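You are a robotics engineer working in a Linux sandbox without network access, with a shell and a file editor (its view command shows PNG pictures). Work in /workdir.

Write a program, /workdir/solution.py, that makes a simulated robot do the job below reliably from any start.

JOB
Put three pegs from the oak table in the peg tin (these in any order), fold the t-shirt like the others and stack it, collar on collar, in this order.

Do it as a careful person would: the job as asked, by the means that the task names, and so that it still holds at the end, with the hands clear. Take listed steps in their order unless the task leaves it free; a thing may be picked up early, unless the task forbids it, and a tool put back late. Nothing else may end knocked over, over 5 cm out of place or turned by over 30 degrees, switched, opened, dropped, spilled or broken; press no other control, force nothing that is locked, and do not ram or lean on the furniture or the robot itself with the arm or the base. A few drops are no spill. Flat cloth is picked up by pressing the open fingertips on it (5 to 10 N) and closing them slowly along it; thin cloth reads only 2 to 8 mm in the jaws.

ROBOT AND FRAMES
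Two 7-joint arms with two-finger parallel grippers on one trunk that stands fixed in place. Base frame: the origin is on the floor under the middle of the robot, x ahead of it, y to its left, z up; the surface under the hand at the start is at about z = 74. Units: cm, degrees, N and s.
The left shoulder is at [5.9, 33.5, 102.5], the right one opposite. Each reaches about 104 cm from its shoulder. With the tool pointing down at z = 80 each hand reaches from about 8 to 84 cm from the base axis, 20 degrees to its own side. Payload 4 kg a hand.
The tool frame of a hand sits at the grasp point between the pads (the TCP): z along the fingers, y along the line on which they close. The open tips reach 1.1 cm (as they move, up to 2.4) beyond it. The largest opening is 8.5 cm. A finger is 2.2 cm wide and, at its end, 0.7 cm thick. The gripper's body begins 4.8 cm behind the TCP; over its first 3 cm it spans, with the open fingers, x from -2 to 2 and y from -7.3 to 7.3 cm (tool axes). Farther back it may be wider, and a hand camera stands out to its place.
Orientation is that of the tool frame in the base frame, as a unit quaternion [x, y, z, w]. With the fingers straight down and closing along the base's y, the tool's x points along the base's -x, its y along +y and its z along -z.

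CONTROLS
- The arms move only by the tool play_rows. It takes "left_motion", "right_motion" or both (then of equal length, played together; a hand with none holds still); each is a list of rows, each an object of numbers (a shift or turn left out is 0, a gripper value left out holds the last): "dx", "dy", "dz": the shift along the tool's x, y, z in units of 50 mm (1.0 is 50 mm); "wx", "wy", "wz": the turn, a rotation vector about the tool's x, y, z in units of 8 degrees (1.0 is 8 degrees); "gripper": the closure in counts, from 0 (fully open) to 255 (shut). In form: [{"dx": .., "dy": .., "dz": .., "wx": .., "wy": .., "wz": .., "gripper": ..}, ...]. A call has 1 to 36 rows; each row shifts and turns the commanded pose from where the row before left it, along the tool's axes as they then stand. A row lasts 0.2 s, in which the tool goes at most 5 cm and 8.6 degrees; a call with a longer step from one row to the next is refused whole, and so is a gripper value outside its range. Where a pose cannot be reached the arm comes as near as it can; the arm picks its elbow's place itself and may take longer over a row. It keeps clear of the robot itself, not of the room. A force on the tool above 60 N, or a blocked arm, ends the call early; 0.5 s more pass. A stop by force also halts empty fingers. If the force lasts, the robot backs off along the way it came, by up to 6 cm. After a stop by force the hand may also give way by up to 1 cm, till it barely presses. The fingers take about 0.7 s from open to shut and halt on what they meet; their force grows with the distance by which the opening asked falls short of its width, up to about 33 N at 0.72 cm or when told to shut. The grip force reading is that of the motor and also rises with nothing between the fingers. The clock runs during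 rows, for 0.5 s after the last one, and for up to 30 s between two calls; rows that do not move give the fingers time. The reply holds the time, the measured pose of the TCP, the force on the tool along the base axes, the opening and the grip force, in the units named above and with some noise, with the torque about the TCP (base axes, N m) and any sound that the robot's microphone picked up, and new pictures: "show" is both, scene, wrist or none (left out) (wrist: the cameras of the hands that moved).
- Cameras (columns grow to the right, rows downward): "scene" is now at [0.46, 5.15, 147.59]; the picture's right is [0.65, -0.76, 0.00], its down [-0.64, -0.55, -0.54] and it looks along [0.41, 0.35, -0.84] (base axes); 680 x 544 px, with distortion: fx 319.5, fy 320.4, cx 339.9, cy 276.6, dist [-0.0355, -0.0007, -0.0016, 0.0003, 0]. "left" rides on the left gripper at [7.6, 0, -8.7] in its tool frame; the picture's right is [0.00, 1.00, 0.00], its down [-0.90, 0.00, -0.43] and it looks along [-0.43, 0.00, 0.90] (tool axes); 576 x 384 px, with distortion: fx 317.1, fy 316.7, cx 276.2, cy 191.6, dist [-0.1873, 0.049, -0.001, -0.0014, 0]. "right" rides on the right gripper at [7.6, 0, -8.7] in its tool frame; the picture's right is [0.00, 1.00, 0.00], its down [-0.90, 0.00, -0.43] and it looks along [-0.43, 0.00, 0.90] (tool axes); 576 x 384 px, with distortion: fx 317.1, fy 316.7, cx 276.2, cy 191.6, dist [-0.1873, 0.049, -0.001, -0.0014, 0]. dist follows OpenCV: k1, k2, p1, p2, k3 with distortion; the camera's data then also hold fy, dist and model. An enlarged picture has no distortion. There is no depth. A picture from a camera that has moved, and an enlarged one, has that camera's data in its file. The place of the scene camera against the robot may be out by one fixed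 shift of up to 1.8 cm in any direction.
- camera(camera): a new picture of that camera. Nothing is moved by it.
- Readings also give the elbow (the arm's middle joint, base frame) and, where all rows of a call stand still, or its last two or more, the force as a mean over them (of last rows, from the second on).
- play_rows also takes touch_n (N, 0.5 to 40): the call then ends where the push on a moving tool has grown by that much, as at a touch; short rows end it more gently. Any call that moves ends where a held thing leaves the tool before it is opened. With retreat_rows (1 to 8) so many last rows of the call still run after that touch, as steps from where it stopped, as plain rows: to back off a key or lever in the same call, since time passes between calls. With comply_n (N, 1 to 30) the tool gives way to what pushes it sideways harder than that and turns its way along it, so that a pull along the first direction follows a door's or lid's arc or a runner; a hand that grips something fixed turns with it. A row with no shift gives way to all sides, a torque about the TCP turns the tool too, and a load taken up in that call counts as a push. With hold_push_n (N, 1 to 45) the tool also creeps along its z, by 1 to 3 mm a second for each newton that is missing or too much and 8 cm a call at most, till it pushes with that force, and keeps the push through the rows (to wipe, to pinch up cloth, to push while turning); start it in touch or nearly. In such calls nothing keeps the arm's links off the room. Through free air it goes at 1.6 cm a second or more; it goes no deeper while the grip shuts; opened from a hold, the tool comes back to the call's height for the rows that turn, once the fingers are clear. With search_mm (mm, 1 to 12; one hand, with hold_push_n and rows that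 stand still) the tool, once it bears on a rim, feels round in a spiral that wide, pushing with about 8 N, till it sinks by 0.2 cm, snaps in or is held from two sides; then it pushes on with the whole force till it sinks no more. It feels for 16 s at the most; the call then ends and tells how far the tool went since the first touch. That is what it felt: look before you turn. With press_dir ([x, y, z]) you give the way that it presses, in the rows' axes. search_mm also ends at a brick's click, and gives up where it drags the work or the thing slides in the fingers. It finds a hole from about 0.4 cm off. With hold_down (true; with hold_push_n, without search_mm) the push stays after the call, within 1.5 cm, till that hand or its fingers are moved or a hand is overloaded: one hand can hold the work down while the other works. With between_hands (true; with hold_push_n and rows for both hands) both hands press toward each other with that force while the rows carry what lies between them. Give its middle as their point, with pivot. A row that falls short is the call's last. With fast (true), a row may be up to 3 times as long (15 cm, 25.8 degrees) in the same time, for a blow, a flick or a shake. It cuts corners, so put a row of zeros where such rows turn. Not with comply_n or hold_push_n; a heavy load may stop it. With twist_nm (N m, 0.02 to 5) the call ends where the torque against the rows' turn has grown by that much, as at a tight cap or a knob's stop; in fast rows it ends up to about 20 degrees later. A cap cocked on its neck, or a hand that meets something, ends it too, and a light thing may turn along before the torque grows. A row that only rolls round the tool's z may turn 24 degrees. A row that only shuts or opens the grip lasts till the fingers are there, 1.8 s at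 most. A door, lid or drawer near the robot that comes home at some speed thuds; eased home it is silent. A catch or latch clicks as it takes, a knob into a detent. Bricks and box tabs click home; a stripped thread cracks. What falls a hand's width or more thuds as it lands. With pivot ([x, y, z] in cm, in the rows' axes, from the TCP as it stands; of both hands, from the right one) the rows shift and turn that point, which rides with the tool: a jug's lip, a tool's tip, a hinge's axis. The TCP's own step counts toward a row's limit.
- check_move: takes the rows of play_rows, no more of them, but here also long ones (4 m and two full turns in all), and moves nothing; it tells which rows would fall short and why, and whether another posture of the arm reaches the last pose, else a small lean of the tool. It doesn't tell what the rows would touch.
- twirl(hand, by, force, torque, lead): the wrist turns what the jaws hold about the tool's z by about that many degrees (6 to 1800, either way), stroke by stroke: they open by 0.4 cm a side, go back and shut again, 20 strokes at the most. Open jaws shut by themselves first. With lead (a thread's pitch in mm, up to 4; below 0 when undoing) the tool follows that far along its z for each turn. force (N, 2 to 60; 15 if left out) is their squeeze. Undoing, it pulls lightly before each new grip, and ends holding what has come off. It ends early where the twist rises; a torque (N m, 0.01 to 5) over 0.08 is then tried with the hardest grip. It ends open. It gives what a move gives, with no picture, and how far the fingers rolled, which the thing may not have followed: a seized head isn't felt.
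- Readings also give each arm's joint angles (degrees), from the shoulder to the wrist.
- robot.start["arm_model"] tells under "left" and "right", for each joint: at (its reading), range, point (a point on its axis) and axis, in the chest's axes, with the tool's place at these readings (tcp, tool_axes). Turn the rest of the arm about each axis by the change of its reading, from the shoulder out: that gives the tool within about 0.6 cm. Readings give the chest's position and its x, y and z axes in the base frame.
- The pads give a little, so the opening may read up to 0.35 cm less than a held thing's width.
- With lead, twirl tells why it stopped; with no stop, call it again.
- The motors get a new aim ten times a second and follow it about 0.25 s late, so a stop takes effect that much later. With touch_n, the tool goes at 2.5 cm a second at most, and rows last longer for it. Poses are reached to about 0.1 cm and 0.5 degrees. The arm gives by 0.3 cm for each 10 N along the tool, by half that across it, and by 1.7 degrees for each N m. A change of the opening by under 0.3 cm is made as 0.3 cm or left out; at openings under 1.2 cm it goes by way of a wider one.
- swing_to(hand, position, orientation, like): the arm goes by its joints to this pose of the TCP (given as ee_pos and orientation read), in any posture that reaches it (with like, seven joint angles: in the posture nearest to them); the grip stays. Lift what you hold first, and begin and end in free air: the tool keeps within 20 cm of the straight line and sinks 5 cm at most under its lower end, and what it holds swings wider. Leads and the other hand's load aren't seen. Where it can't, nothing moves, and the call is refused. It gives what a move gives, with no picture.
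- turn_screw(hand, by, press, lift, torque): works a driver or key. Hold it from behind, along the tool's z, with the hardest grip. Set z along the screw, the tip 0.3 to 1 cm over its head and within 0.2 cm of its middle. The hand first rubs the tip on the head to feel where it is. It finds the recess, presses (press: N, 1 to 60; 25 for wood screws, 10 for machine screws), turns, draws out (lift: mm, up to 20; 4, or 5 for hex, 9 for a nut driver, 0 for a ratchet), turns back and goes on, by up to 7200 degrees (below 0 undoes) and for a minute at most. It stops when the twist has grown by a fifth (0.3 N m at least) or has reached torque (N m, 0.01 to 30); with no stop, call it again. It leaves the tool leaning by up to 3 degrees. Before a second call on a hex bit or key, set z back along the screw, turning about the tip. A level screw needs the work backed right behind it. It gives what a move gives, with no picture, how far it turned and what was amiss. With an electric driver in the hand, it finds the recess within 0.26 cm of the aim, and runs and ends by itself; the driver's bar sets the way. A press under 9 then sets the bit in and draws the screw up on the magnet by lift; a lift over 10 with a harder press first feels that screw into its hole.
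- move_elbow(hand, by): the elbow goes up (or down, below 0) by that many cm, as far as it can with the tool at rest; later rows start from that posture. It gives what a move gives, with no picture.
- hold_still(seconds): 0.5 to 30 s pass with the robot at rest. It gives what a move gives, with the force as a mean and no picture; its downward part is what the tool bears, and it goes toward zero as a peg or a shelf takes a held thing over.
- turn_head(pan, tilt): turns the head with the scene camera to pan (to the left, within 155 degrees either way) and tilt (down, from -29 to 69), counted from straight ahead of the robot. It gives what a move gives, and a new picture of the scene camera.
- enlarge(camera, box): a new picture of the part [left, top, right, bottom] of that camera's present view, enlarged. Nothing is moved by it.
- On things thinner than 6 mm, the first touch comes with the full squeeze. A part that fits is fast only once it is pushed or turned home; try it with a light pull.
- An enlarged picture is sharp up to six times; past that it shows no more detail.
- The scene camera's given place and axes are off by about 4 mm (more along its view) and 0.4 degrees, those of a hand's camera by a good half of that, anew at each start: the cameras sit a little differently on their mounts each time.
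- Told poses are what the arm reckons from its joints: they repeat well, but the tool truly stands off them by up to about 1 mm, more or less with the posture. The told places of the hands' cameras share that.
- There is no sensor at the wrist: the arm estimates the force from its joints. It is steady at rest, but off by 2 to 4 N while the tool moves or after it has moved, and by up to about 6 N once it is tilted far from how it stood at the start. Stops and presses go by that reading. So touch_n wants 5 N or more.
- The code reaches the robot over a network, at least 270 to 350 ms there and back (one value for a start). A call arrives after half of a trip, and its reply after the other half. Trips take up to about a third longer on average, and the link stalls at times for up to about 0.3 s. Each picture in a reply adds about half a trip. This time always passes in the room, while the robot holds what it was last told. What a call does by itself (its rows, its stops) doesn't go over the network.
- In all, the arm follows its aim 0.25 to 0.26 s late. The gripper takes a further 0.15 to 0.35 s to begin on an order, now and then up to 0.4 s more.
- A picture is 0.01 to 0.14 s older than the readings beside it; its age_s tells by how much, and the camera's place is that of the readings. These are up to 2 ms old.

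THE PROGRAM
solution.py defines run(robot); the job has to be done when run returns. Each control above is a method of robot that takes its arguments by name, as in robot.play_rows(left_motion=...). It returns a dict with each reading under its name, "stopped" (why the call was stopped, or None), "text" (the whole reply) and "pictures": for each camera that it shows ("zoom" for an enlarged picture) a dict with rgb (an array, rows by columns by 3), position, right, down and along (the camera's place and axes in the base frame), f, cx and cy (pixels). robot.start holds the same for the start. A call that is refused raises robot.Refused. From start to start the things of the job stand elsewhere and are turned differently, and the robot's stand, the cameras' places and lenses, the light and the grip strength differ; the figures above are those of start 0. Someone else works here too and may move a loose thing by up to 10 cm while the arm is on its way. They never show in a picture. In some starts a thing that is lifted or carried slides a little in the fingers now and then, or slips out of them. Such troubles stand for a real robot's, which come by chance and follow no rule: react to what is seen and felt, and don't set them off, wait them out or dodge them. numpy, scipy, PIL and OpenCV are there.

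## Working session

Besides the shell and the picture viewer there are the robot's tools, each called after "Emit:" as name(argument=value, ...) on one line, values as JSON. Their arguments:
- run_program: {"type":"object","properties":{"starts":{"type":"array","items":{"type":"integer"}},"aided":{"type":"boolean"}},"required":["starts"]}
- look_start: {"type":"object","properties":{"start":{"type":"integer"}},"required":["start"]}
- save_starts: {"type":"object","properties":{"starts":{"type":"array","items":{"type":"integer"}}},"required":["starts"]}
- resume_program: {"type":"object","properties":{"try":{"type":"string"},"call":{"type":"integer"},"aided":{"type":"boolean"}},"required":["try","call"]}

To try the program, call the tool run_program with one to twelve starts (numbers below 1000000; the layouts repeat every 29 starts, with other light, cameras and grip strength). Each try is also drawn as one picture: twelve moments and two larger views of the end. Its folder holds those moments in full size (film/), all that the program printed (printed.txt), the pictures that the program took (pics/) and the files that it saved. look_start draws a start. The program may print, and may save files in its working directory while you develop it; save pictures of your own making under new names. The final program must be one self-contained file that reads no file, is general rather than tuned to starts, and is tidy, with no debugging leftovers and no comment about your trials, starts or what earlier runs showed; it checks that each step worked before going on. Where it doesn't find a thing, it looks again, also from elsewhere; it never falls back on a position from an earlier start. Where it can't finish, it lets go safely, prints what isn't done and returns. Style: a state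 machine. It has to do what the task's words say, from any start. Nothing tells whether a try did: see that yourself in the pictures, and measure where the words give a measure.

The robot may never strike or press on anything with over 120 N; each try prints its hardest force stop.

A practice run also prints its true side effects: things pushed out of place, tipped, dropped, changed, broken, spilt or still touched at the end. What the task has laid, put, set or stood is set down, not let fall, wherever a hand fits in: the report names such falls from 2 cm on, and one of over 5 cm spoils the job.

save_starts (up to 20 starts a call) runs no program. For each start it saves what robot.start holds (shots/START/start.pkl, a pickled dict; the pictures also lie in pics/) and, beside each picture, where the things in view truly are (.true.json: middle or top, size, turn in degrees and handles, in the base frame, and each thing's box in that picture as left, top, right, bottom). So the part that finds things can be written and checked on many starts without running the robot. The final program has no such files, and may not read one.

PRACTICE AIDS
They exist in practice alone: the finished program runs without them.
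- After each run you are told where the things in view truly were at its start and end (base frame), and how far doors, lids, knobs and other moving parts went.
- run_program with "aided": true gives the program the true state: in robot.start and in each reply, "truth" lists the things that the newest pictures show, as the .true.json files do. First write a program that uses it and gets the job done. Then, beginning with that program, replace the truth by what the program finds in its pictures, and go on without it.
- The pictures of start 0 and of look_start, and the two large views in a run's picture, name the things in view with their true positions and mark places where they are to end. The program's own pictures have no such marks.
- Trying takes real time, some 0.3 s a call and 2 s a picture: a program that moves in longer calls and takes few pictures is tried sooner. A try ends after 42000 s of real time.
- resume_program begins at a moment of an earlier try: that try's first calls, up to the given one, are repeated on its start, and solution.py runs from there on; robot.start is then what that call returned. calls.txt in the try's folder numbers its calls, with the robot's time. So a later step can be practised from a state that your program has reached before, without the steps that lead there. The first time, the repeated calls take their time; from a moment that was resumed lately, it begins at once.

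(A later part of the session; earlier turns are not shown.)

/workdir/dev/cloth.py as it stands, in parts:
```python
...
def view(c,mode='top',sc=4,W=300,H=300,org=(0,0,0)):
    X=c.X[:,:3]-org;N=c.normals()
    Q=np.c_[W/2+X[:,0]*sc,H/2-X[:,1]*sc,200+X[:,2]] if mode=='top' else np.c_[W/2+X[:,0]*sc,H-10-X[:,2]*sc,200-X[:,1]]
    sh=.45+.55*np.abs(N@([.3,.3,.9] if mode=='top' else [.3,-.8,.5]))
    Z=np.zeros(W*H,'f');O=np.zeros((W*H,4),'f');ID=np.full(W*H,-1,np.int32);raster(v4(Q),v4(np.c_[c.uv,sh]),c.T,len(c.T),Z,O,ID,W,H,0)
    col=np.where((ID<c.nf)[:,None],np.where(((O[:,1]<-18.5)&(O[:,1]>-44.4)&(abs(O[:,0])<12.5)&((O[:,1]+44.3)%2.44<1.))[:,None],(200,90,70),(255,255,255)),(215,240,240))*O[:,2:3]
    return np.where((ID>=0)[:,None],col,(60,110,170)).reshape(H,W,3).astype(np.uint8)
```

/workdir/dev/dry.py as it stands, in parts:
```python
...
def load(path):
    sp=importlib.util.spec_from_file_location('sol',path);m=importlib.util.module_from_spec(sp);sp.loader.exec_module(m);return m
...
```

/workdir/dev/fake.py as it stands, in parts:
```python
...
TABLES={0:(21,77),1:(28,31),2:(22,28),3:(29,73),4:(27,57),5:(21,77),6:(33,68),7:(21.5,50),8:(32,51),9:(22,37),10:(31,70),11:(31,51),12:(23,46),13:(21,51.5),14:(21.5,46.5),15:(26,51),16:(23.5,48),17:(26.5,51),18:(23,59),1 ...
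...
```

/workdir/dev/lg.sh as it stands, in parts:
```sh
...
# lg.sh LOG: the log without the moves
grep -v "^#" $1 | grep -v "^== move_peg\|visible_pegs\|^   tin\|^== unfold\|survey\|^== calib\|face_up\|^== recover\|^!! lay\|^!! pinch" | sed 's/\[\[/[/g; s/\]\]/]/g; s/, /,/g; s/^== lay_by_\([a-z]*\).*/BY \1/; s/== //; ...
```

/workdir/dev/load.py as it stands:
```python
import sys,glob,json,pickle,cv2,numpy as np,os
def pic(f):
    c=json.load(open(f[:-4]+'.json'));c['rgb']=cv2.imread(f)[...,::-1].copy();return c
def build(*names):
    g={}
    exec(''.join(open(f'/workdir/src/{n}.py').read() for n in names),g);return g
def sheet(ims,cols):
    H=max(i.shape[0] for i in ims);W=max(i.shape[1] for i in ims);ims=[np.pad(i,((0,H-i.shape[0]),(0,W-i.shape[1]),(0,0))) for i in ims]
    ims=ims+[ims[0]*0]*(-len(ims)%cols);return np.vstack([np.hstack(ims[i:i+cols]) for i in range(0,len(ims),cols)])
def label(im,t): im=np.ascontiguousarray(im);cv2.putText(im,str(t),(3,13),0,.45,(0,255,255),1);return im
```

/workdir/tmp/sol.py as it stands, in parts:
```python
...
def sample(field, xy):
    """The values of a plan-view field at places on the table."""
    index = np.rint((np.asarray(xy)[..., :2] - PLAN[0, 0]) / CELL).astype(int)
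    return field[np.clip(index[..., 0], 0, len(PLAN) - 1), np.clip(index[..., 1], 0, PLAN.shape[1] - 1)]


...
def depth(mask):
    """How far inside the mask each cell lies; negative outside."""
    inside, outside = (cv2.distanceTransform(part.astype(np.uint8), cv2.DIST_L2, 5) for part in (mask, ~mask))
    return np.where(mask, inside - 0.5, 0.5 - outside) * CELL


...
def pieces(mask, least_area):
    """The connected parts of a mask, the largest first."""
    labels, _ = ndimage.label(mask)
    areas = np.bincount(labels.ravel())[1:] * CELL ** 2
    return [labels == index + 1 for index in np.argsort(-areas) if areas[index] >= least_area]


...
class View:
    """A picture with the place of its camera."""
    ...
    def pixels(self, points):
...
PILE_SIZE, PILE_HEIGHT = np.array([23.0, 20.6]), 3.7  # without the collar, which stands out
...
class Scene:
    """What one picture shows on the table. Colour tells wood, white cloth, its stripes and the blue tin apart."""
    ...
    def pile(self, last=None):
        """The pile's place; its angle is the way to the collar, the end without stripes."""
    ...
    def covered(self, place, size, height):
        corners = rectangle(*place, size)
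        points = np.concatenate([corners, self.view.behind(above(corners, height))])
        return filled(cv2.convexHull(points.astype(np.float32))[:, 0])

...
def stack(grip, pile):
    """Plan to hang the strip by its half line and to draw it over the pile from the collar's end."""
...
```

View /workdir/runs/012_start25/film.png

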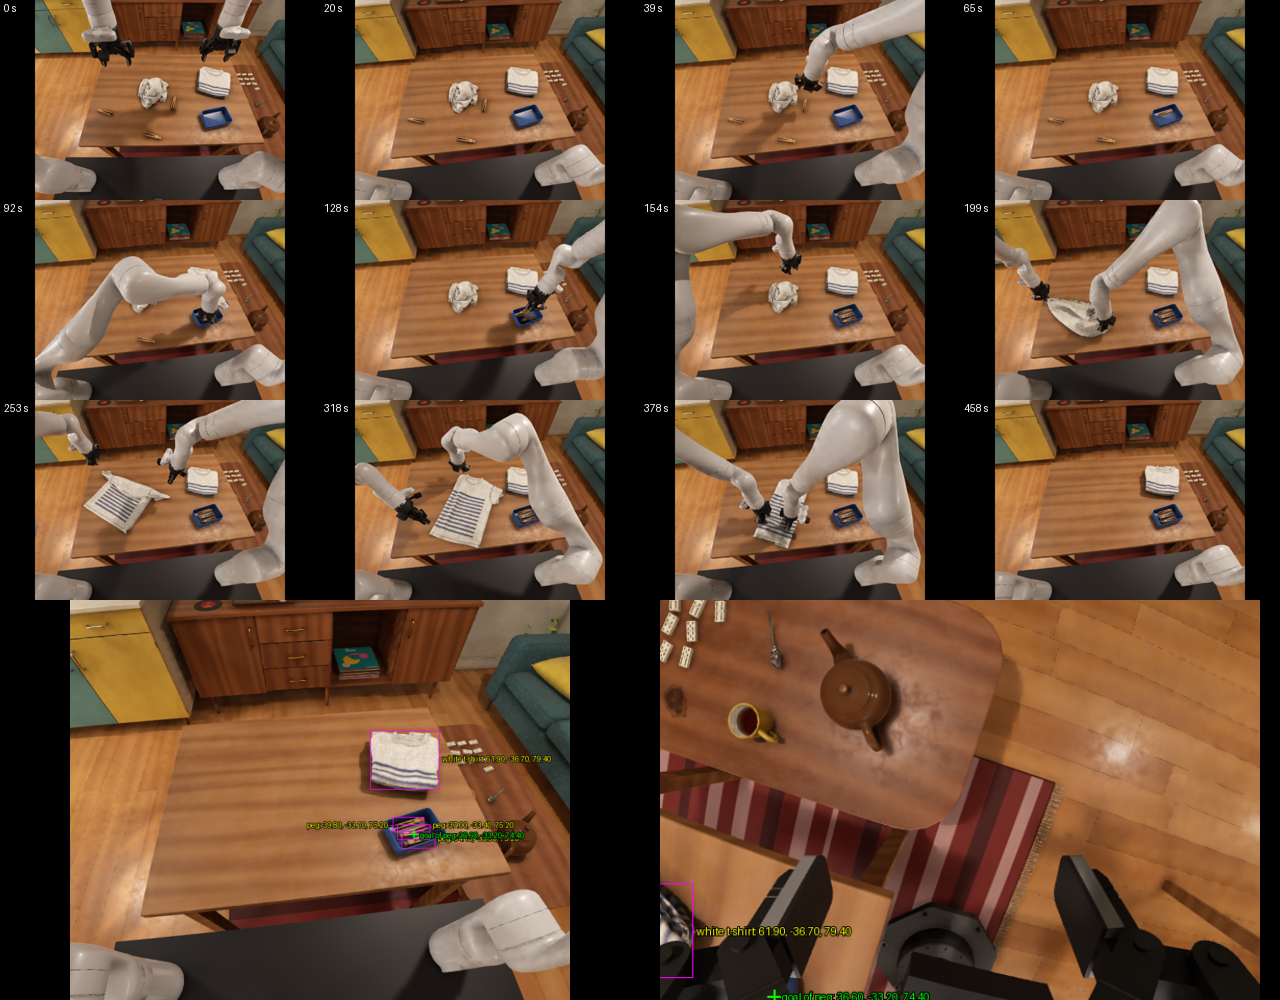

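```bash
cd /workdir; ls runs/012_start25/pics | tail -24 | tr '\n' ' '; cat dev/seq.py; cat dev/ends.py; python3 - <<'EOF'
import sys,glob,cv2;sys.path.insert(0,'dev')
from load import *
fs=sorted(glob.glob('runs/012_start25/pics/*.png'))[-8:]
ims=[label(cv2.resize(cv2.imread(f),(480,360)),f[-14:]) for f in fs]
cv2.imwrite('tmp/a.png',sheet(ims,3))
EOF
```

```text
101_zoom.json 101_zoom.png 116_zoom.json 116_zoom.png 130_zoom.json 130_zoom.png 142_zoom.json 142_zoom.png 153_zoom.json 153_zoom.png 166_zoom.json 166_zoom.png 177_zoom.json 177_zoom.png 186_zoom.json 186_zoom.png 191_zoom.json 191_zoom.png 192_zoom.json 192_zoom.png 194_right.json 194_right.png 196_right.json 196_right.png """seq.py N0 N1 RUNS: top views of the whole-table pictures of runs once the pegs are done, one row a run."""
from load import *
import re,os
def top(s,px,box,z=74.5):
    c=s['pictures']['zoom'];x0,x1,y0,y1=box;o=c['position']+s.get('job',{}).get('correction',0)
    X,Y=np.meshgrid(np.arange(x1,x0,-1/px),np.arange(y1,y0,-1/px),indexing='ij');P=np.stack([X,Y,X*0+z],-1)-o;w=P@c['along']
    im=cv2.remap(c['rgb'][...,::-1].copy(),(c['cx']+c['f']*(P@c['right'])/w).astype('f4'),(c['cy']+c['f']*(P@c['down'])/w).astype('f4'),cv2.INTER_AREA)
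    for t in s.get('truth',[]):
        if t['name']=='white t-shirt':
            for k,p in zip('1234n',t['own_corners']+[t['neck']]): cv2.putText(im,k,(int((y1-p[1])*px)-4,int((x1-p[0])*px)+4),0,.4,(0,0,255),1)
    return im
def looks(d):
    L=open(d+'/log.txt').read();out=[];new=False
    for l in L.split('\n'):
        if l.startswith('== lay ('): new=True
        m=re.match(r'#(\d+) enlarge',l)
        if m and new:
            s=pickle.load(open(f'{d}/st{int(m[1]):03d}.pkl','rb'))
            if s['left_ee_pos'][1]>70 and s['right_ee_pos'][1]<-70: out.append((int(m[1]),s));new=False
    return out
def row(d,n0,n1,px=float(os.environ.get('PX',2.8))):
    ims=[]
    for n,s in looks(d)[n0:n1]:
        x,y=s['job']['table'];ims.append(label(top(s,px,(x-38,x+32,y-eval(os.environ.get('R','24')),y+52)),f"{d.split('start')[1]} #{n}"))
    H,W=ims[0].shape[:2];ims=[cv2.resize(i,(W,H)) for i in ims]
    return ims+[ims[0]*0]*(n1-n0-len(ims))
if __name__=='__main__':
    n0,n1=int(sys.argv[1]),int(sys.argv[2]);cv2.imwrite('tmp/a.png',sheet(sum((row(d,n0,n1) for d in sys.argv[3:]),[]),n1-n0))
"""ends.py RUNS: the last two enlarged pictures of each run."""
from load import *
ims=[]
for k in (-2,-1):
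    for d in sys.argv[1:]:
        f=[f for f in sorted(glob.glob(d+'/st*.pkl'))[-6:] if 'zoom' in pickle.load(open(f,'rb'))['pictures']][k]
        im=pickle.load(open(f,'rb'))['pictures']['zoom']['rgb'][...,::-1];z=min(500/im.shape[1],420/im.shape[0])
        ims.append(label(cv2.resize(im,None,fx=z,fy=z,interpolation=cv2.INTER_AREA),d.split('start')[1]))
cv2.imwrite('/workdir/tmp/a.png',sheet(ims,len(sys.argv)-1))
```

View /workdir/tmp/a.png

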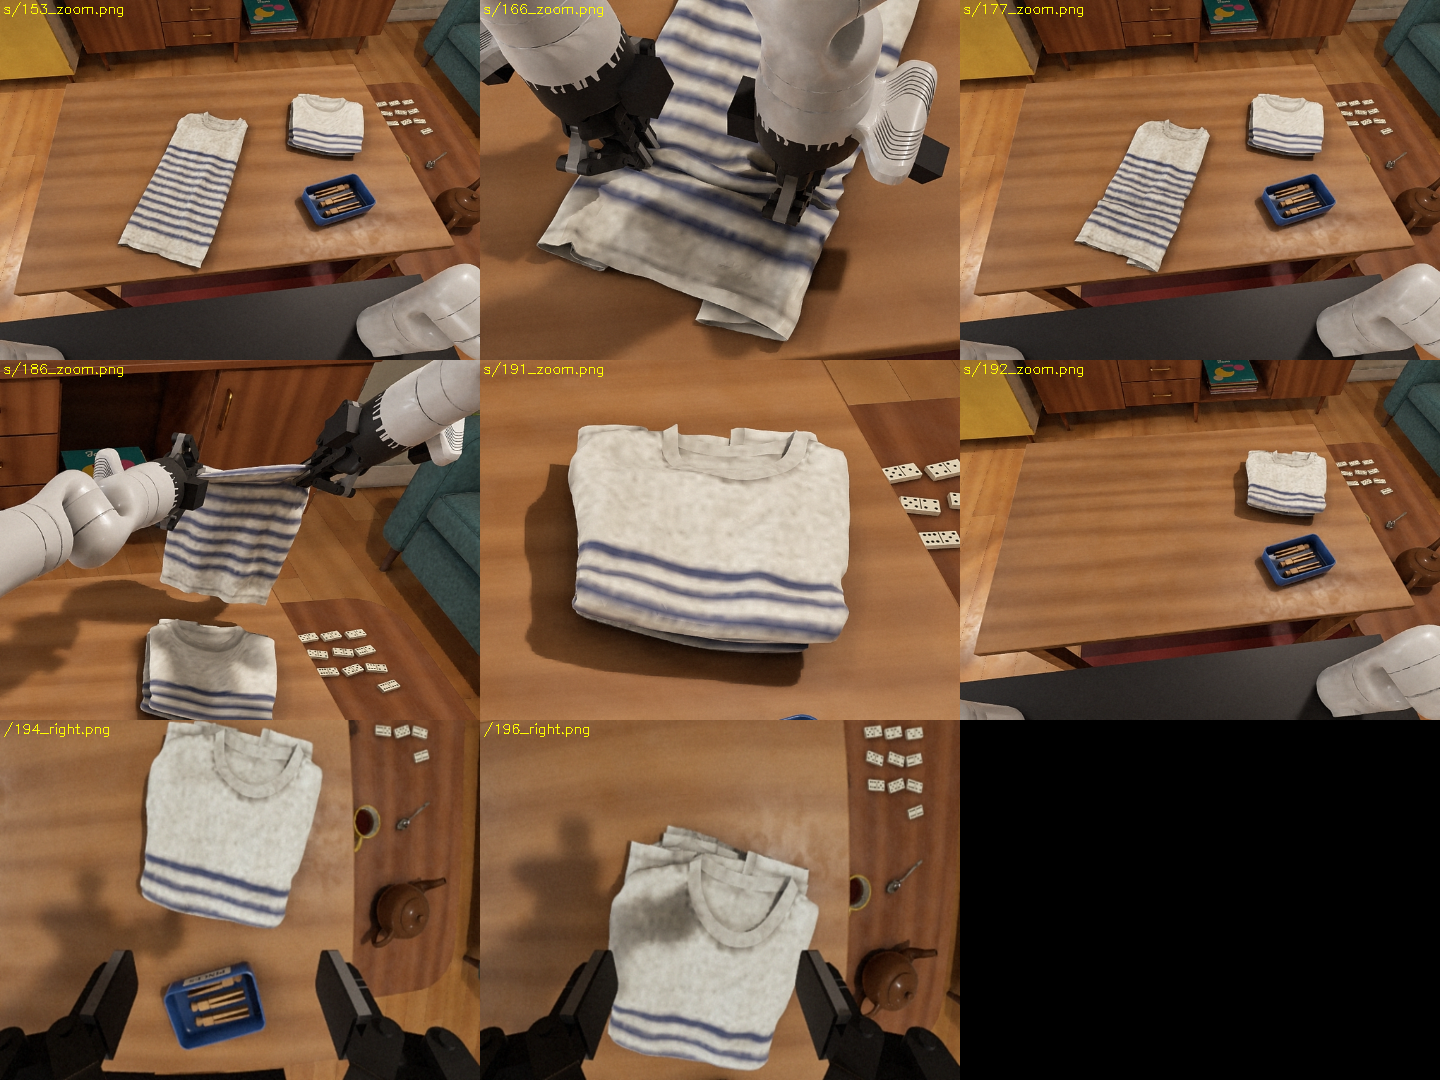

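```bash
cd /workdir; PYTHONPATH=dev PX=2.35 python3 dev/seq.py 0 9 runs/012_start12 runs/012_start14 runs/012_start15 runs/012_start21 runs/012_start25; python3 -c "
import cv2;print(cv2.imread('tmp/a.png').shape)"
```

```text
(1080, 1440, 3)Traceback (most recent call last):
  File "/workdir/dev/seq.py", line 2, in <module>
    from load import *
  File "/workdir/dev/load.py", line 1, in <module>
    import sys,glob,json,pickle,cv2,numpy as np,os
ModuleNotFoundError: No module named 'cv2'
```

```bash
cd /workdir; PX=2.35 python3 dev/seq.py 0 9 runs/012_start12 runs/012_start14 runs/012_start15 runs/012_start21 runs/012_start25; python3 -c "
import cv2;print(cv2.imread('tmp/a.png').shape)"
```

```text
(825, 1611, 3)
```

View /workdir/tmp/a.png

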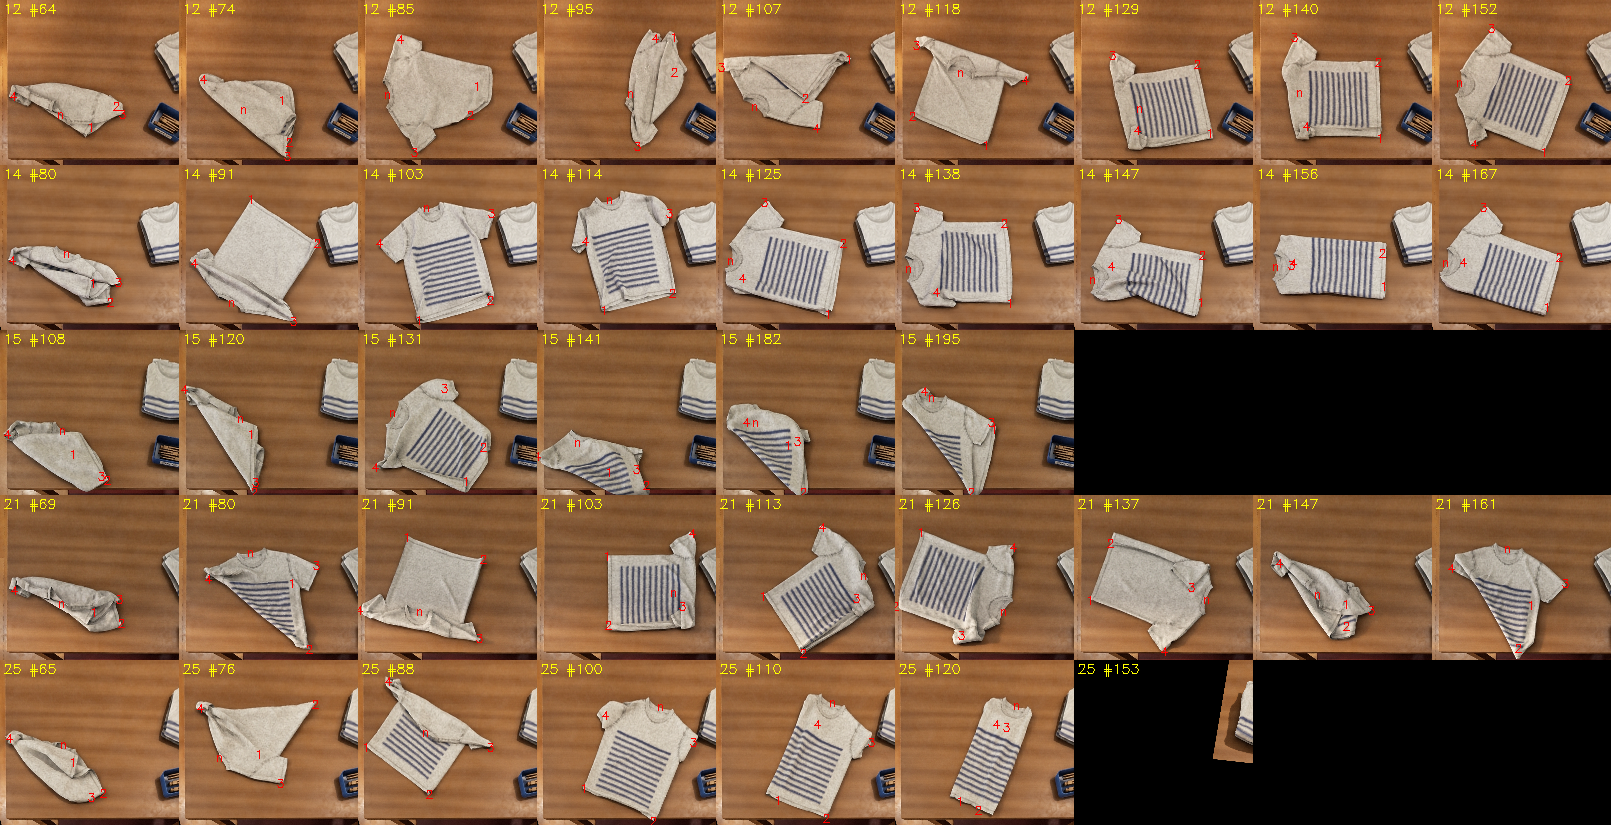

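```bash
cd /workdir; export OMP_NUM_THREADS=1 OPENBLAS_NUM_THREADS=1; cat dev/t_shirt.py; cat tmp/mc.txt | wc -l; grep -c FAIL tmp/mc.txt; grep FAIL tmp/mc.txt | cut -c1-150; ls runs/008_start7 | head -5; ls runs/006_start7 | head
```

```text
from load import *
globals().update(build('arms','view','scene','shirt'))
from fake import TABLES,things
def draw(S,sh,extra=()):
    im=S.plan[...,::-1].astype('u1').copy();im[abs(sh.field)<.15]=(0,200,0);P=lambda p:tuple(((p-PLAN[0,0])/CELL)[::-1].round().astype(int).tolist())
    for p,c in extra:
        for q in np.reshape(p,(-1,2)): cv2.circle(im,P(q),2,c,-1)
    x,y=P(sh.centre);return np.pad(im,((150,150),(150,150),(0,0)))[y+20:y+280,x+20:x+280][::-1,::-1]
def get(v,s,h=.4):
    tb=np.add(TABLES[s%29],[36,-50.]);S=Scene(v,tb);pile=S.pile();m=S.white&~(depth(S.covered(pile,PILE_SIZE,PILE_HEIGHT))>-2) if pile else S.white
    return S,Shirt(S,pieces(m,100)[0],h)
if __name__=='__main__':
    out=[]
    for s in range(29):
        f=glob.glob(f'runs/005_start{s}/pics/*scene.png');v=View(pic(sorted(f)[-1]) if f else pickle.load(open(f'shots/{s}/start.pkl','rb'))['pictures']['scene'])
        t=[t for t in things(s) if t['name']=='white t-shirt'][0]
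        S=Scene(v,np.add(TABLES[s],[36,-50.]));m=[p for p in pieces(S.white,100) if sample(p,t['centre'])]
        if m: out.append((s,float(length(Shirt(S,m[0],.4).peak()-t['own_corners'][3][:2]).round(1))))
    print(out);ims=[]
    for s in (19,20,16,17,7):
        for i,f in enumerate(sorted(glob.glob(f'runs/008_start{s}/pics/*zoom.png'))[:7]):
            S,sh=get(View(pic(f)),s);hem=sh.hem();col=sh.collar(hem) if hem else None
            print(s,i,round(sh.area),'stripes',len(sh.stripes)//16,'hem',np.round(sh.hem_miss,2),hem and np.round(hem[2:],1),hem and np.round(sh.collar_miss,2))
            if i in(3,4): ims.append(label(draw(S,sh,([(hem_points(hem,21),(0,0,255))] if hem else [])+([(placed([[0,0],[-5,9],[-5,-9]],*col),(255,0,0))] if col else [])),(s,i)))
    cv2.imwrite('tmp/a.png',sheet(ims,5))
174
51
0 FAIL hem | 0/0/0/0 0/0/1/2 1/0/0/2 | 0,0 0,4 2,5
0 FAIL the strip is out of reach | 0/0/0/0 0/0/1/2 0/0/0/1 0/0/3/8 2/0/1/6 0/0/0/8 | 0,0 0,3 1,0 1,1 0,0 2,0
0 FAIL the strip is out of reach | 0/0/0/0 0/0/1/2 1/0/0/2 0/2/14/23 0/0/1/5 0/0/0/39 | 0,0 0,5 5,0 4,9 11,0 5,0
0 FAIL the strip is out of reach | 0/0/0/0 0/0/1/2 2/0/1/3 1/0/3/8 2/0/1/6 0/0/0/8 | 0,0 0,4 0,4 1,1 0,0 2,0
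3 FAIL hem | 0/0/0/0 0/0/0/1 1/0/1/2 | 0,0 0,5 1,9
3 FAIL hem | 0/0/0/0 0/0/0/0 0/0/2/3 | 0,0 0,0 8,4
5 FAIL the strip is out of reach | 0/0/0/0 0/0/1/2 1/0/1/2 0/0/2/4 0/0/1/4 0/0/0/5 | 0,0 0,4 0,5 2,2 5,0 5,0
5 FAIL hem | 0/0/0/0 0/0/0/2 1/0/1/2 | 0,0 0,3 0,5
5 FAIL hem | 0/0/0/0 0/0/0/0 0/0/2/3 | 0,0 0,0 4,7
5 FAIL hem | 0/0/0/0 0/0/1/2 0/0/0/1 | 0,0 0,4 0,5
6 FAIL hem | 0/0/0/0 0/0/0/1 0/0/2/3 | 0,0 5,0 7,0
7 FAIL hem | 0/0/0/0 0/0/0/1 0/0/0/1 | 0,0 0,0 0,2
7 FAIL hem | 0/0/0/0 0/0/0/1 0/0/0/1 | 0,0 0,0 0,2
7 FAIL hem | 0/0/0/0 0/0/0/1 1/0/0/1 | 0,0 0,1 0,2
9 FAIL hem | 0/0/0/0 0/0/0/1 0/0/0/1 | 0,0 0,2 0,2
10 FAIL the strip is out of reach | 0/0/0/0 0/0/0/0 0/0/1/2 0/1/3/7 0/0/0/3 0/0/0/2 | 0,0 0,0 0,3 3,10 0,1 0,1
10 FAIL the strip is out of reach | 0/0/0/0 0/0/0/0 0/0/2/2 0/1/3/8 0/0/0/3 0/0/0/2 | 0,0 0,0 1,0 3,10 0,2 0,2
11 FAIL hem | 0/0/0/0 0/0/0/1 1/0/1/2 | 0,0 0,5 2,10
12 FAIL the strip is out of reach | 0/0/0/0 0/0/1/1 0/0/0/1 0/1/1/6 0/0/0/3 0/0/1/3 | 0,0 0,0 0,3 0,10 1,4 1,0
12 FAIL hem | 0/0/0/0 0/0/0/1 0/0/0/1 | 0,0 0,0 0,1
13 FAIL hem | 0/0/0/0 0/0/0/1 0/0/0/1 | 0,0 0,0 0,2
14 FAIL the strip is out of reach | 0/0/0/0 0/0/0/1 0/0/0/1 0/0/0/5 1/0/1/4 0/0/0/5 | 0,0 0,3 0,2 0,6 1,0 0,0
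14 FAIL hem | 0/0/0/0 0/0/0/1 0/0/1/1 | 0,0 0,1 0,0
15 FAIL hem | 0/0/0/0 0/0/0/1 0/0/0/1 | 0,0 0,3 0,4
15 FAIL hem | 0/0/0/0 0/0/0/1 1/0/0/2 | 0,0 0,2 0,5
15 FAIL hem | 0/0/0/1 0/0/0/0 0/0/1/2 | 0,0 0,1 0,8
16 FAIL the strip is out of reach | 0/0/0/0 0/0/0/1 0/0/0/1 0/1/2/5 0/0/0/3 0/0/0/2 | 0,0 0,1 0,0 0,7 0,0 0,0
16 FAIL hem | 0/0/0/0 0/0/0/1 0/0/0/1 | 0,0 0,0 0,4
17 FAIL the strip is out of reach | 0/0/0/0 0/0/0/1 0/0/0/1 0/1/2/6 0/0/0/3 0/0/0/2 | 0,0 0,2 0,0 0,10 0,9 0,0
18 FAIL hem | 0/0/0/0 0/0/0/1 0/0/0/1 | 0,0 0,0 0,1
20 FAIL hem | 0/0/0/0 0/0/0/1 0/0/0/1 | 0,0 0,2 0,3
20 FAIL hem | 0/0/0/0 0/0/0/1 0/0/1/1 | 0,0 0,1 0,0
20 FAIL the strip is out of reach | 0/0/0/0 0/0/0/1 0/0/0/1 0/1/1/6 0/0/0/3 0/0/0/3 | 0,0 0,2 0,0 0,4 0,0 0,0
20 FAIL the strip is out of reach | 0/0/0/0 0/0/0/1 0/0/0/1 0/1/0/5 0/0/0/4 0/0/1/3 | 0,0 0,1 0,0 0,7 0,3 0,0
23 FAIL hem | 0/0/0/1 0/0/0/1 0/0/2/4 | 4,0 5,0 7,0
23 FAIL hem | 0/0/0/0 0/0/0/1 0/0/2/4 | 1,3 5,1 7,0
23 FAIL hem | 0/0/0/1 0/0/0/1 0/0/3/4 | 4,0 5,0 8,0
24 FAIL hem | 0/0/0/0 0/0/1/1 0/0/1/1 | 1,0 0,0 0,0
25 FAIL the strip is out of reach | 0/0/0/0 0/0/0/0 0/0/0/1 0/1/1/5 0/0/0/3 0/0/0/2 | 0,0 0,0 0,3 0,9 0,8 0,0
25 FAIL the strip is out of reach | 0/0/0/0 0/0/0/1 0/0/0/1 0/1/2/5 0/0/0/2 0/0/0/2 | 0,0 0,0 0,2 0,8 0,6 0,1
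26 FAIL the strip is out of reach | 0/0/0/0 0/0/1/1 0/0/0/1 0/1/2/10 0/0/0/4 0/0/0/54 | 0,0 0,3 0,0 6,9 6,0 5,0
26 FAIL hem | 0/0/0/0 0/0/0/1 1/0/0/1 | 0,0 0,1 0,3
26 FAIL hem | 0/0/0/0 0/0/1/1 0/0/0/1 | 0,0 0,2 0,5
26 FAIL hem | 0/0/0/0 0/0/1/1 0/0/0/1 | 0,0 0,3 0,3
26 FAIL the strip is out of reach | 0/0/0/0 0/0/0/1 0/0/0/1 0/0/2/5 0/0/1/4 0/0/1/4 | 0,0 0,0 0,0 1,1 1,0 5,0
27 FAIL hem | 0/0/0/0 0/0/0/1 0/0/0/1 | 0,0 0,2 0,4
27 FAIL hem | 0/0/0/0 0/0/0/0 0/0/2/2 | 0,0 0,0 0,5
27 FAIL hem | 0/0/0/0 0/0/0/1 0/0/0/1 | 0,0 0,3 0,5
28 FAIL hem | 0/0/0/0 0/0/0/0 0/0/1/2 | 0,0 0,0 5,0
28 FAIL hem | 0/0/0/0 0/0/0/0 0/0/1/2 | 0,0 0,0 5,0
28 FAIL hem | 0/0/0/0 0/0/0/1 0/0/0/1 | 0,0 0,5 0,9
calls.txt
film
film.png
log.txt
pics
calls.txt
film
film.png
log.txt
pics
printed.txt
solution.py
st003.pkl
st004.pkl
st007.pkl
```

```bash
cd /workdir; export OMP_NUM_THREADS=1 OPENBLAS_NUM_THREADS=1; ls runs/008_start7 runs/008_start7/pics runs/007_start7/pics runs/006_start7/pics | tr '\n' ' ' | cut -c1-1500; echo; head -c 1500 runs/008_start7/log.txt; grep -c SHIRT runs/00[678]*/log.txt; cat runs/008_start7/pics/$(ls runs/008_start7/pics | grep zoom.json | head -1)
```

```text
runs/006_start7/pics: 000_left.json 000_left.png 000_right.json 000_right.png 000_scene.json 000_scene.png 005_scene.json 005_scene.png 006_left.json 006_left.png 010_left.json 010_left.png 014_left.json 014_left.png 018_right.json 018_right.png 022_right.json 022_right.png 026_right.json 026_right.png 029_right.json 029_right.png 033_right.json 033_right.png 037_right.json 037_right.png 046_scene.json 046_scene.png 047_right.json 047_right.png 048_right.json 048_right.png 049_right.json 049_right.png 049_scene.json 049_scene.png 051_scene.json 051_scene.png 053_scene.json 053_scene.png 054_left.json 054_left.png 055_left.json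 055_left.png 057_left.json 057_left.png 057_scene.json 057_scene.png 058_scene.json 058_scene.png 061_scene.json 061_scene.png 062_scene.json 062_scene.png 063_scene.json 063_scene.png 064_scene.json 064_scene.png 065_scene.json 065_scene.png 066_scene.json 066_scene.png 067_scene.json 067_scene.png 069_scene.json 069_scene.png 070_left.json 070_left.png 070_right.json 070_right.png 071_scene.json 071_scene.png 075_zoom.json 075_zoom.png  runs/007_start7/pics: 000_left.json 000_left.png 000_right.json 000_right.png 000_scene.json 000_scene.png  runs/008_start7: calls.txt film film.png log.txt pics printed.txt solution.py st003.pkl st004.pkl st005.pkl st008.pkl st015.pkl st016.pkl st019.pkl st026.pkl st027.pkl st030.pkl st037.pkl st038.pkl st039.pkl st048.pkl st049.pkl st055.pkl st059.pkl st060.pkl st066.pkl st070.pkl st071.pkl st077.pkl st081.pkl st082.

{'deep': 8, 'w': 3.5, 'n': 3, 'slack': 2, 'side': 'sh', 'half': 'collar', 'carry': 2, 'pace': 1.0}
#1 swing_to  t=8.6 real=16 l:[20.2, 76.8, 104.0] ln0 j3=2 F[1.5, 0.4, -0.4] o8.52 r:[45.3, -7.5, 108.4] ln0 j3=-15 F[-0.7, -0.5, 0.1] o8.52 
#2 swing_to  t=16.7 real=32 l:[20.2, 76.7, 104.0] ln0 j3=2 F[1.5, 0.5, 0.1] o8.52 r:[20.2, -76.7, 104.0] ln0 j3=4 F[-0.8, -1.5, -0.9] o8.52 
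#3 turn_head  t=18.1 real=38 l:[20.2, 76.7, 104.0] ln0 j3=2 F[1.7, 0.5, -0.2] o8.52 r:[20.2, -76.7, 104.0] ln0 j3=4 F[-1.1, -1.4, -1.0] o8.52 
#4 camera
#5 play_rows9 ['show', 'fast'] t=22.2 real=49 l:[59.8, 40.8, 91.1] ln0 j3=-17 F[0.3, -2.4, -0.7] o4.52 
#6 play_rows5 [] t=25.1 real=54 l:[60.1, 40.5, 74.3] ln0 j3=-18 F[1.8, 0.6, -0.5] o4.52 
#7 play_rows1 [] t=27.3 real=58 l:[60.1, 40.5, 74.3] ln0 j3=-18 F[1.5, 0.6, -0.5] o1.6 
#8 play_rows21 ['show'] t=32.5 real=72 l:[28.1, -28.4, 86.1] ln1 j3=-39 F[2.6, 0.5, 0.0] o1.6 
#9 play_rows2 [] t=34.0 real=78 l:[28.0, -28.3, 77.6] ln0 j3=-37 F[3.7, -0.2, -0.9] o1.6 
#10 play_rows6 ['touch_n'] t=36.4 real=84 l:[28.0, -28.4, 74.7] ln0 j3=-36 F[0.3, 2.7, 2.3] o1.6 stopped in row 6 (left hand): the force on the tool changed by as much
#11 play_rows1 [] t=37.8 real=86 l:[28.0, -28.4, 74.7] ln0 j3=-36 F[0.4, 2.8, 1.9] o2.56 
#12 play_rows3 [] t=39.9 real=91 l:[28.0, -28.4, 86.0] ln0 j3=-37 F[2.3, 0.1, -0.5] o2.56 
#13 play_rows3 ['fast'] t=41.4 real=94 l:[28.0, -28.4, 88.0] ln0 j3=-32 F[0.2, 3.2, -0.9] o2.56 
#14 play_rows21 ['fast'] t=46.4 real=102 l:[20.0, 76.7runs/006_start13/log.txt:19
runs/006_start14/log.txt:9
runs/006_start17/log.txt:6
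runs/006_start19/log.txt:14
runs/006_start20/log.txt:19
runs/006_start7/log.txt:19
runs/007_start16/log.txt:0
runs/007_start17/log.txt:0
runs/007_start19/log.txt:0
runs/007_start20/log.txt:0
runs/007_start21/log.txt:0
runs/007_start7/log.txt:0
runs/008_start16/log.txt:13
runs/008_start17/log.txt:15
runs/008_start19/log.txt:15
runs/008_start20/log.txt:16
runs/008_start21/log.txt:5
runs/008_start7/log.txt:15
{"position": [2.68, 0.72, 147.95], "right": [0.086, -0.9963, 0.0], "down": [-0.817, -0.0705, -0.5723], "along": [0.5702, 0.0492, -0.8201], "f": 632.0, "cx": 339.9, "cy": 298.1, "age_s": 0.03}
```

```bash
cd /workdir; export OMP_NUM_THREADS=1 OPENBLAS_NUM_THREADS=1; cat > dev/data.py <<'EOF'
"""data.py: collect the pictures of the loose shirt with their truth into tmp/data.pkl"""
from load import *
import re
globals().update(build('arms','view','scene','shirt'))
from fake import TABLES
def collect(d):
    s0=int(d.split('start')[1]);out=[];last=None
    for f in sorted(glob.glob(d+'/st*.pkl')):
        s=pickle.load(open(f,'rb'));z=s['pictures'].get('zoom')
        if not z or z['f']>900 or s['left_ee_pos'][1]<70 or s['right_ee_pos'][1]>-70: continue
        t=[t for t in s.get('truth',[]) if t['name']=='white t-shirt']
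        if not t or t[0]['lies_open']<.2 or t[0]['own_corners']==last: continue
        last=t[0]['own_corners'];job=s.get('job',{})
        out.append(dict(name=f"{d[6:8]}.{s0}#{int(f[-7:-4])}",pic=z,correction=job.get('correction',np.zeros(3)),table=job.get('table',np.add(TABLES[s0%29],[36,-50.])),keys=np.array(last+[t[0]['neck']]),open=t[0]['lies_open']))
    return out
if __name__=='__main__':
    D=sum((collect(d) for p in sys.argv[1:] for d in sorted(glob.glob(f'runs/{p}_*'))),[]);keep=[]
    for e in D:
        S=Scene(View(e['pic'],e['correction']),e['table']);pile=S.pile()
        m=pieces(S.white&(depth(S.covered(pile,PILE_SIZE+2,PILE_HEIGHT))<-1) if pile else S.white,100)
        if m and (sample(m[0],e['keys'].mean(0)) or m[0].sum()>9000) and e['keys'][:,2].mean()<77.5: keep.append(dict(e,pile=pile and tuple(pile)))
    pickle.dump(keep,open('tmp/data.pkl','wb'));print(len(D),len(keep))
EOF
time python3 dev/data.py 008 009 012; cat > dev/show.py <<'EOF'
from load import *
def states(g,names=None,h=.4):
    for e in pickle.load(open('/workdir/tmp/data.pkl','rb')):
        if names and not any(e['name']==n or n.endswith('*') and e['name'].startswith(n[:-1]) for n in names): continue
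        S=g['Scene'](g['View'](e['pic'],e['correction']),e['table']);m=S.white
        if e['pile']: m=m&(g['depth'](S.covered(g['Place'](*e['pile']),g['PILE_SIZE']+2,g['PILE_HEIGHT']))<-1)
        yield e,S,g['Shirt'](S,g['pieces'](m,100)[0],h)
def draw(g,e,S,sh,extra=(),px=4,half=34,edge=True):
    c=(sh.ring.max(0)+sh.ring.min(0))/2;X,Y=np.meshgrid(np.arange(half,-half,-1/px),np.arange(half,-half,-1/px),indexing='ij')
    im=cv2.remap(S.view.rgb[...,::-1].copy(),S.view.pixels(g['above'](np.stack([X,Y],-1)+c,.4)).astype('f4'),None,cv2.INTER_LINEAR)
    P=lambda p:tuple(((half-(np.asarray(p)[:2]-c))*px)[::-1].round().astype(int).tolist())
    if edge:
        for q in sh.ring[::3]: cv2.circle(im,P(q),0,(0,160,0))
    for p,col in extra:
        for q in np.reshape(p,(-1,2)): cv2.circle(im,P(q),1,col,-1)
    for k,p in zip('1234n',e['keys']): cv2.putText(im,k,tuple(np.add(P(p),(-4,4)).tolist()),0,.4,(0,0,255),1)
    return label(im,e['name'])
if __name__=='__main__':
    g=build('arms','view','scene','shirt');px=float(os.environ.get('PX',4))
    cv2.imwrite('/workdir/tmp/a.png',sheet([draw(g,*x,px=px) for x in states(g,sys.argv[1:])],int(1600/68/px)))
EOF
PX=7 python3 dev/show.py 12.14#103 12.14#114 12.14#138 12.14#147 12.12#85 12.15#131
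```

```text
141 140
real	0m42.065s
user	0m38.637s
sys	0m1.924s
```

View /workdir/tmp/a.png

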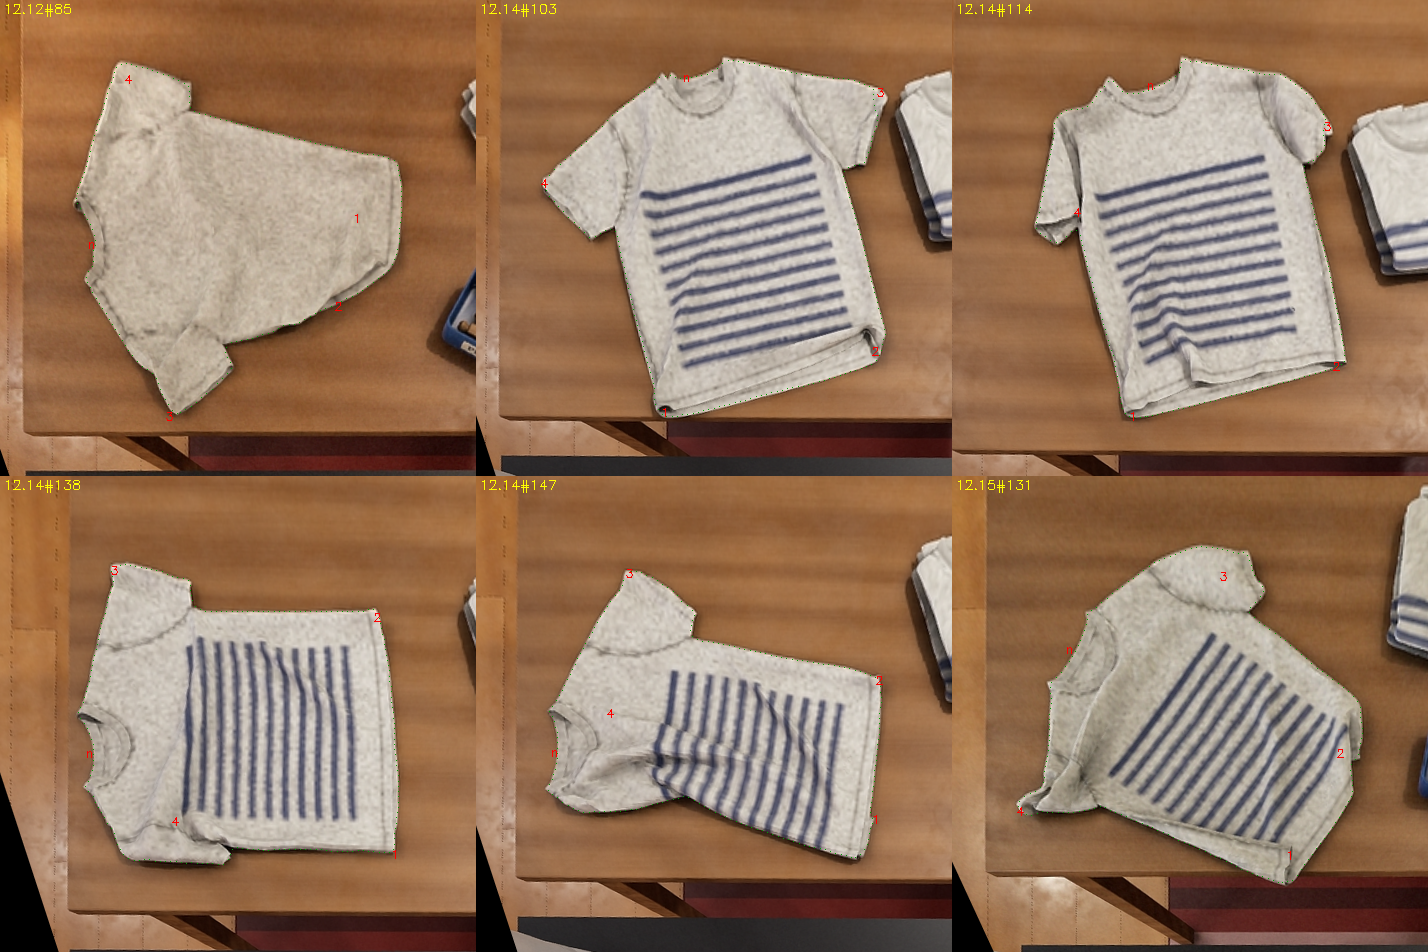

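```bash
cd /workdir; PX=2.6 python3 dev/seq.py 0 8 runs/009_start7 runs/009_start13 runs/009_start16 runs/009_start17 runs/009_start19 runs/009_start20; for s in 7 13 16 17 19 20; do echo "$s: $(grep '^== lay_by\|^== fold\|^== lay (\|^!! pinch' runs/009_start$s/log.txt | sed 's/== lay (.*/./; s/== lay_by_//; s/== fold_//; s/!! pinch.*/MISS/' | tr '\n' ' ')"; done
```

```text
7: end MISS end . pair ('cost', 0.1, 'end', [[40.0, 50.0], -5.0, 1.0], 'back', -95.0) . pair ('cost', 0.8, 'end', [[40.0, 25.5], 49.0, 1.0], 'back', -41.0) . hem . . second_side MISS second_side . onto_pile . 
13: end MISS end . pair ('cost', 0.1, 'end', [[54.0, 50.0], -24.8, 1.0], 'back', -114.8) . pair ('cost', 0.7, 'end', [[40.0, 25.5], 49.0, 1.0], 'back', -41.0) . hem . . second_side . onto_pile . 
16: end . pair ('cost', 0.1, 'end', [[43.5, 46.5], -14.1, 1.0], 'back', -104.1) . . pair ('cost', 0.4, 'end', [[40.0, 46.5], -3.4, 1.0], 'back', -93.4) . pair ('cost', 0.6, 'end', [[64.5, 11.5], 76.0, 1.0], 'back', 166.0) end MISS pair ('cost', 0.6, 'end', [[64.5, 11.5], 76.0, 1.0], 'back', 166.0) end . pair ('cost', 0.5, 'end', [[40.0, 46.5], 171.5, 1.0], 'back', 261.5) . pair ('cost', 0.6, 'end', [[68.0, 11.5], 81.0, 1.0], 'back', 171.0) . hem . . 
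17: end . pair ('cost', 0.1, 'end', [[47.0, 50.0], -12.3, 1.0], 'back', -102.3) MISS pair ('cost', 0.1, 'end', [[47.0, 50.0], -12.3, 1.0], 'back', -102.3) MISS pair ('cost', 0.1, 'end', [[47.0, 50.0], -12.3, 1.0], 'back', -102.3) . pair ('cost', 0.8, 'end', [[47.0, 29.0], 37.1, 1.0], 'back', -52.9) MISS pair ('cost', 0.8, 'end', [[47.0, 29.0], 37.1, 1.0], 'back', -52.9) end . pair ('cost', 0.1, 'end', [[47.0, 50.0], 171.1, 1.0], 'back', 261.1) . hem . . 
19: end . pair ('cost', 0.1, 'end', [[47.0, 43.0], -16.5, 1.0], 'back', -106.5) . pair ('cost', 0.6, 'end', [[36.5, 18.5], 56.4, 1.0], 'back', -33.6) . hem . . second_side . onto_pile MISS onto_pile . 
20: end . pair ('cost', 0.1, 'end', [[50.5, 46.5], -20.5, 1.0], 'back', -110.5) . hem . . second_side . end . pair ('cost', 0.1, 'end', [[54.0, 46.5], 155.8, 1.0], 'back', 245.8) MISS pair ('cost', 0.1, 'end', [[54.0, 46.5], 155.8, 1.0], 'back', 245.8) . pair ('cost', 0.6, 'end', [[36.5, 18.5], 56.2, 1.0], 'back', -33.8) . 
```

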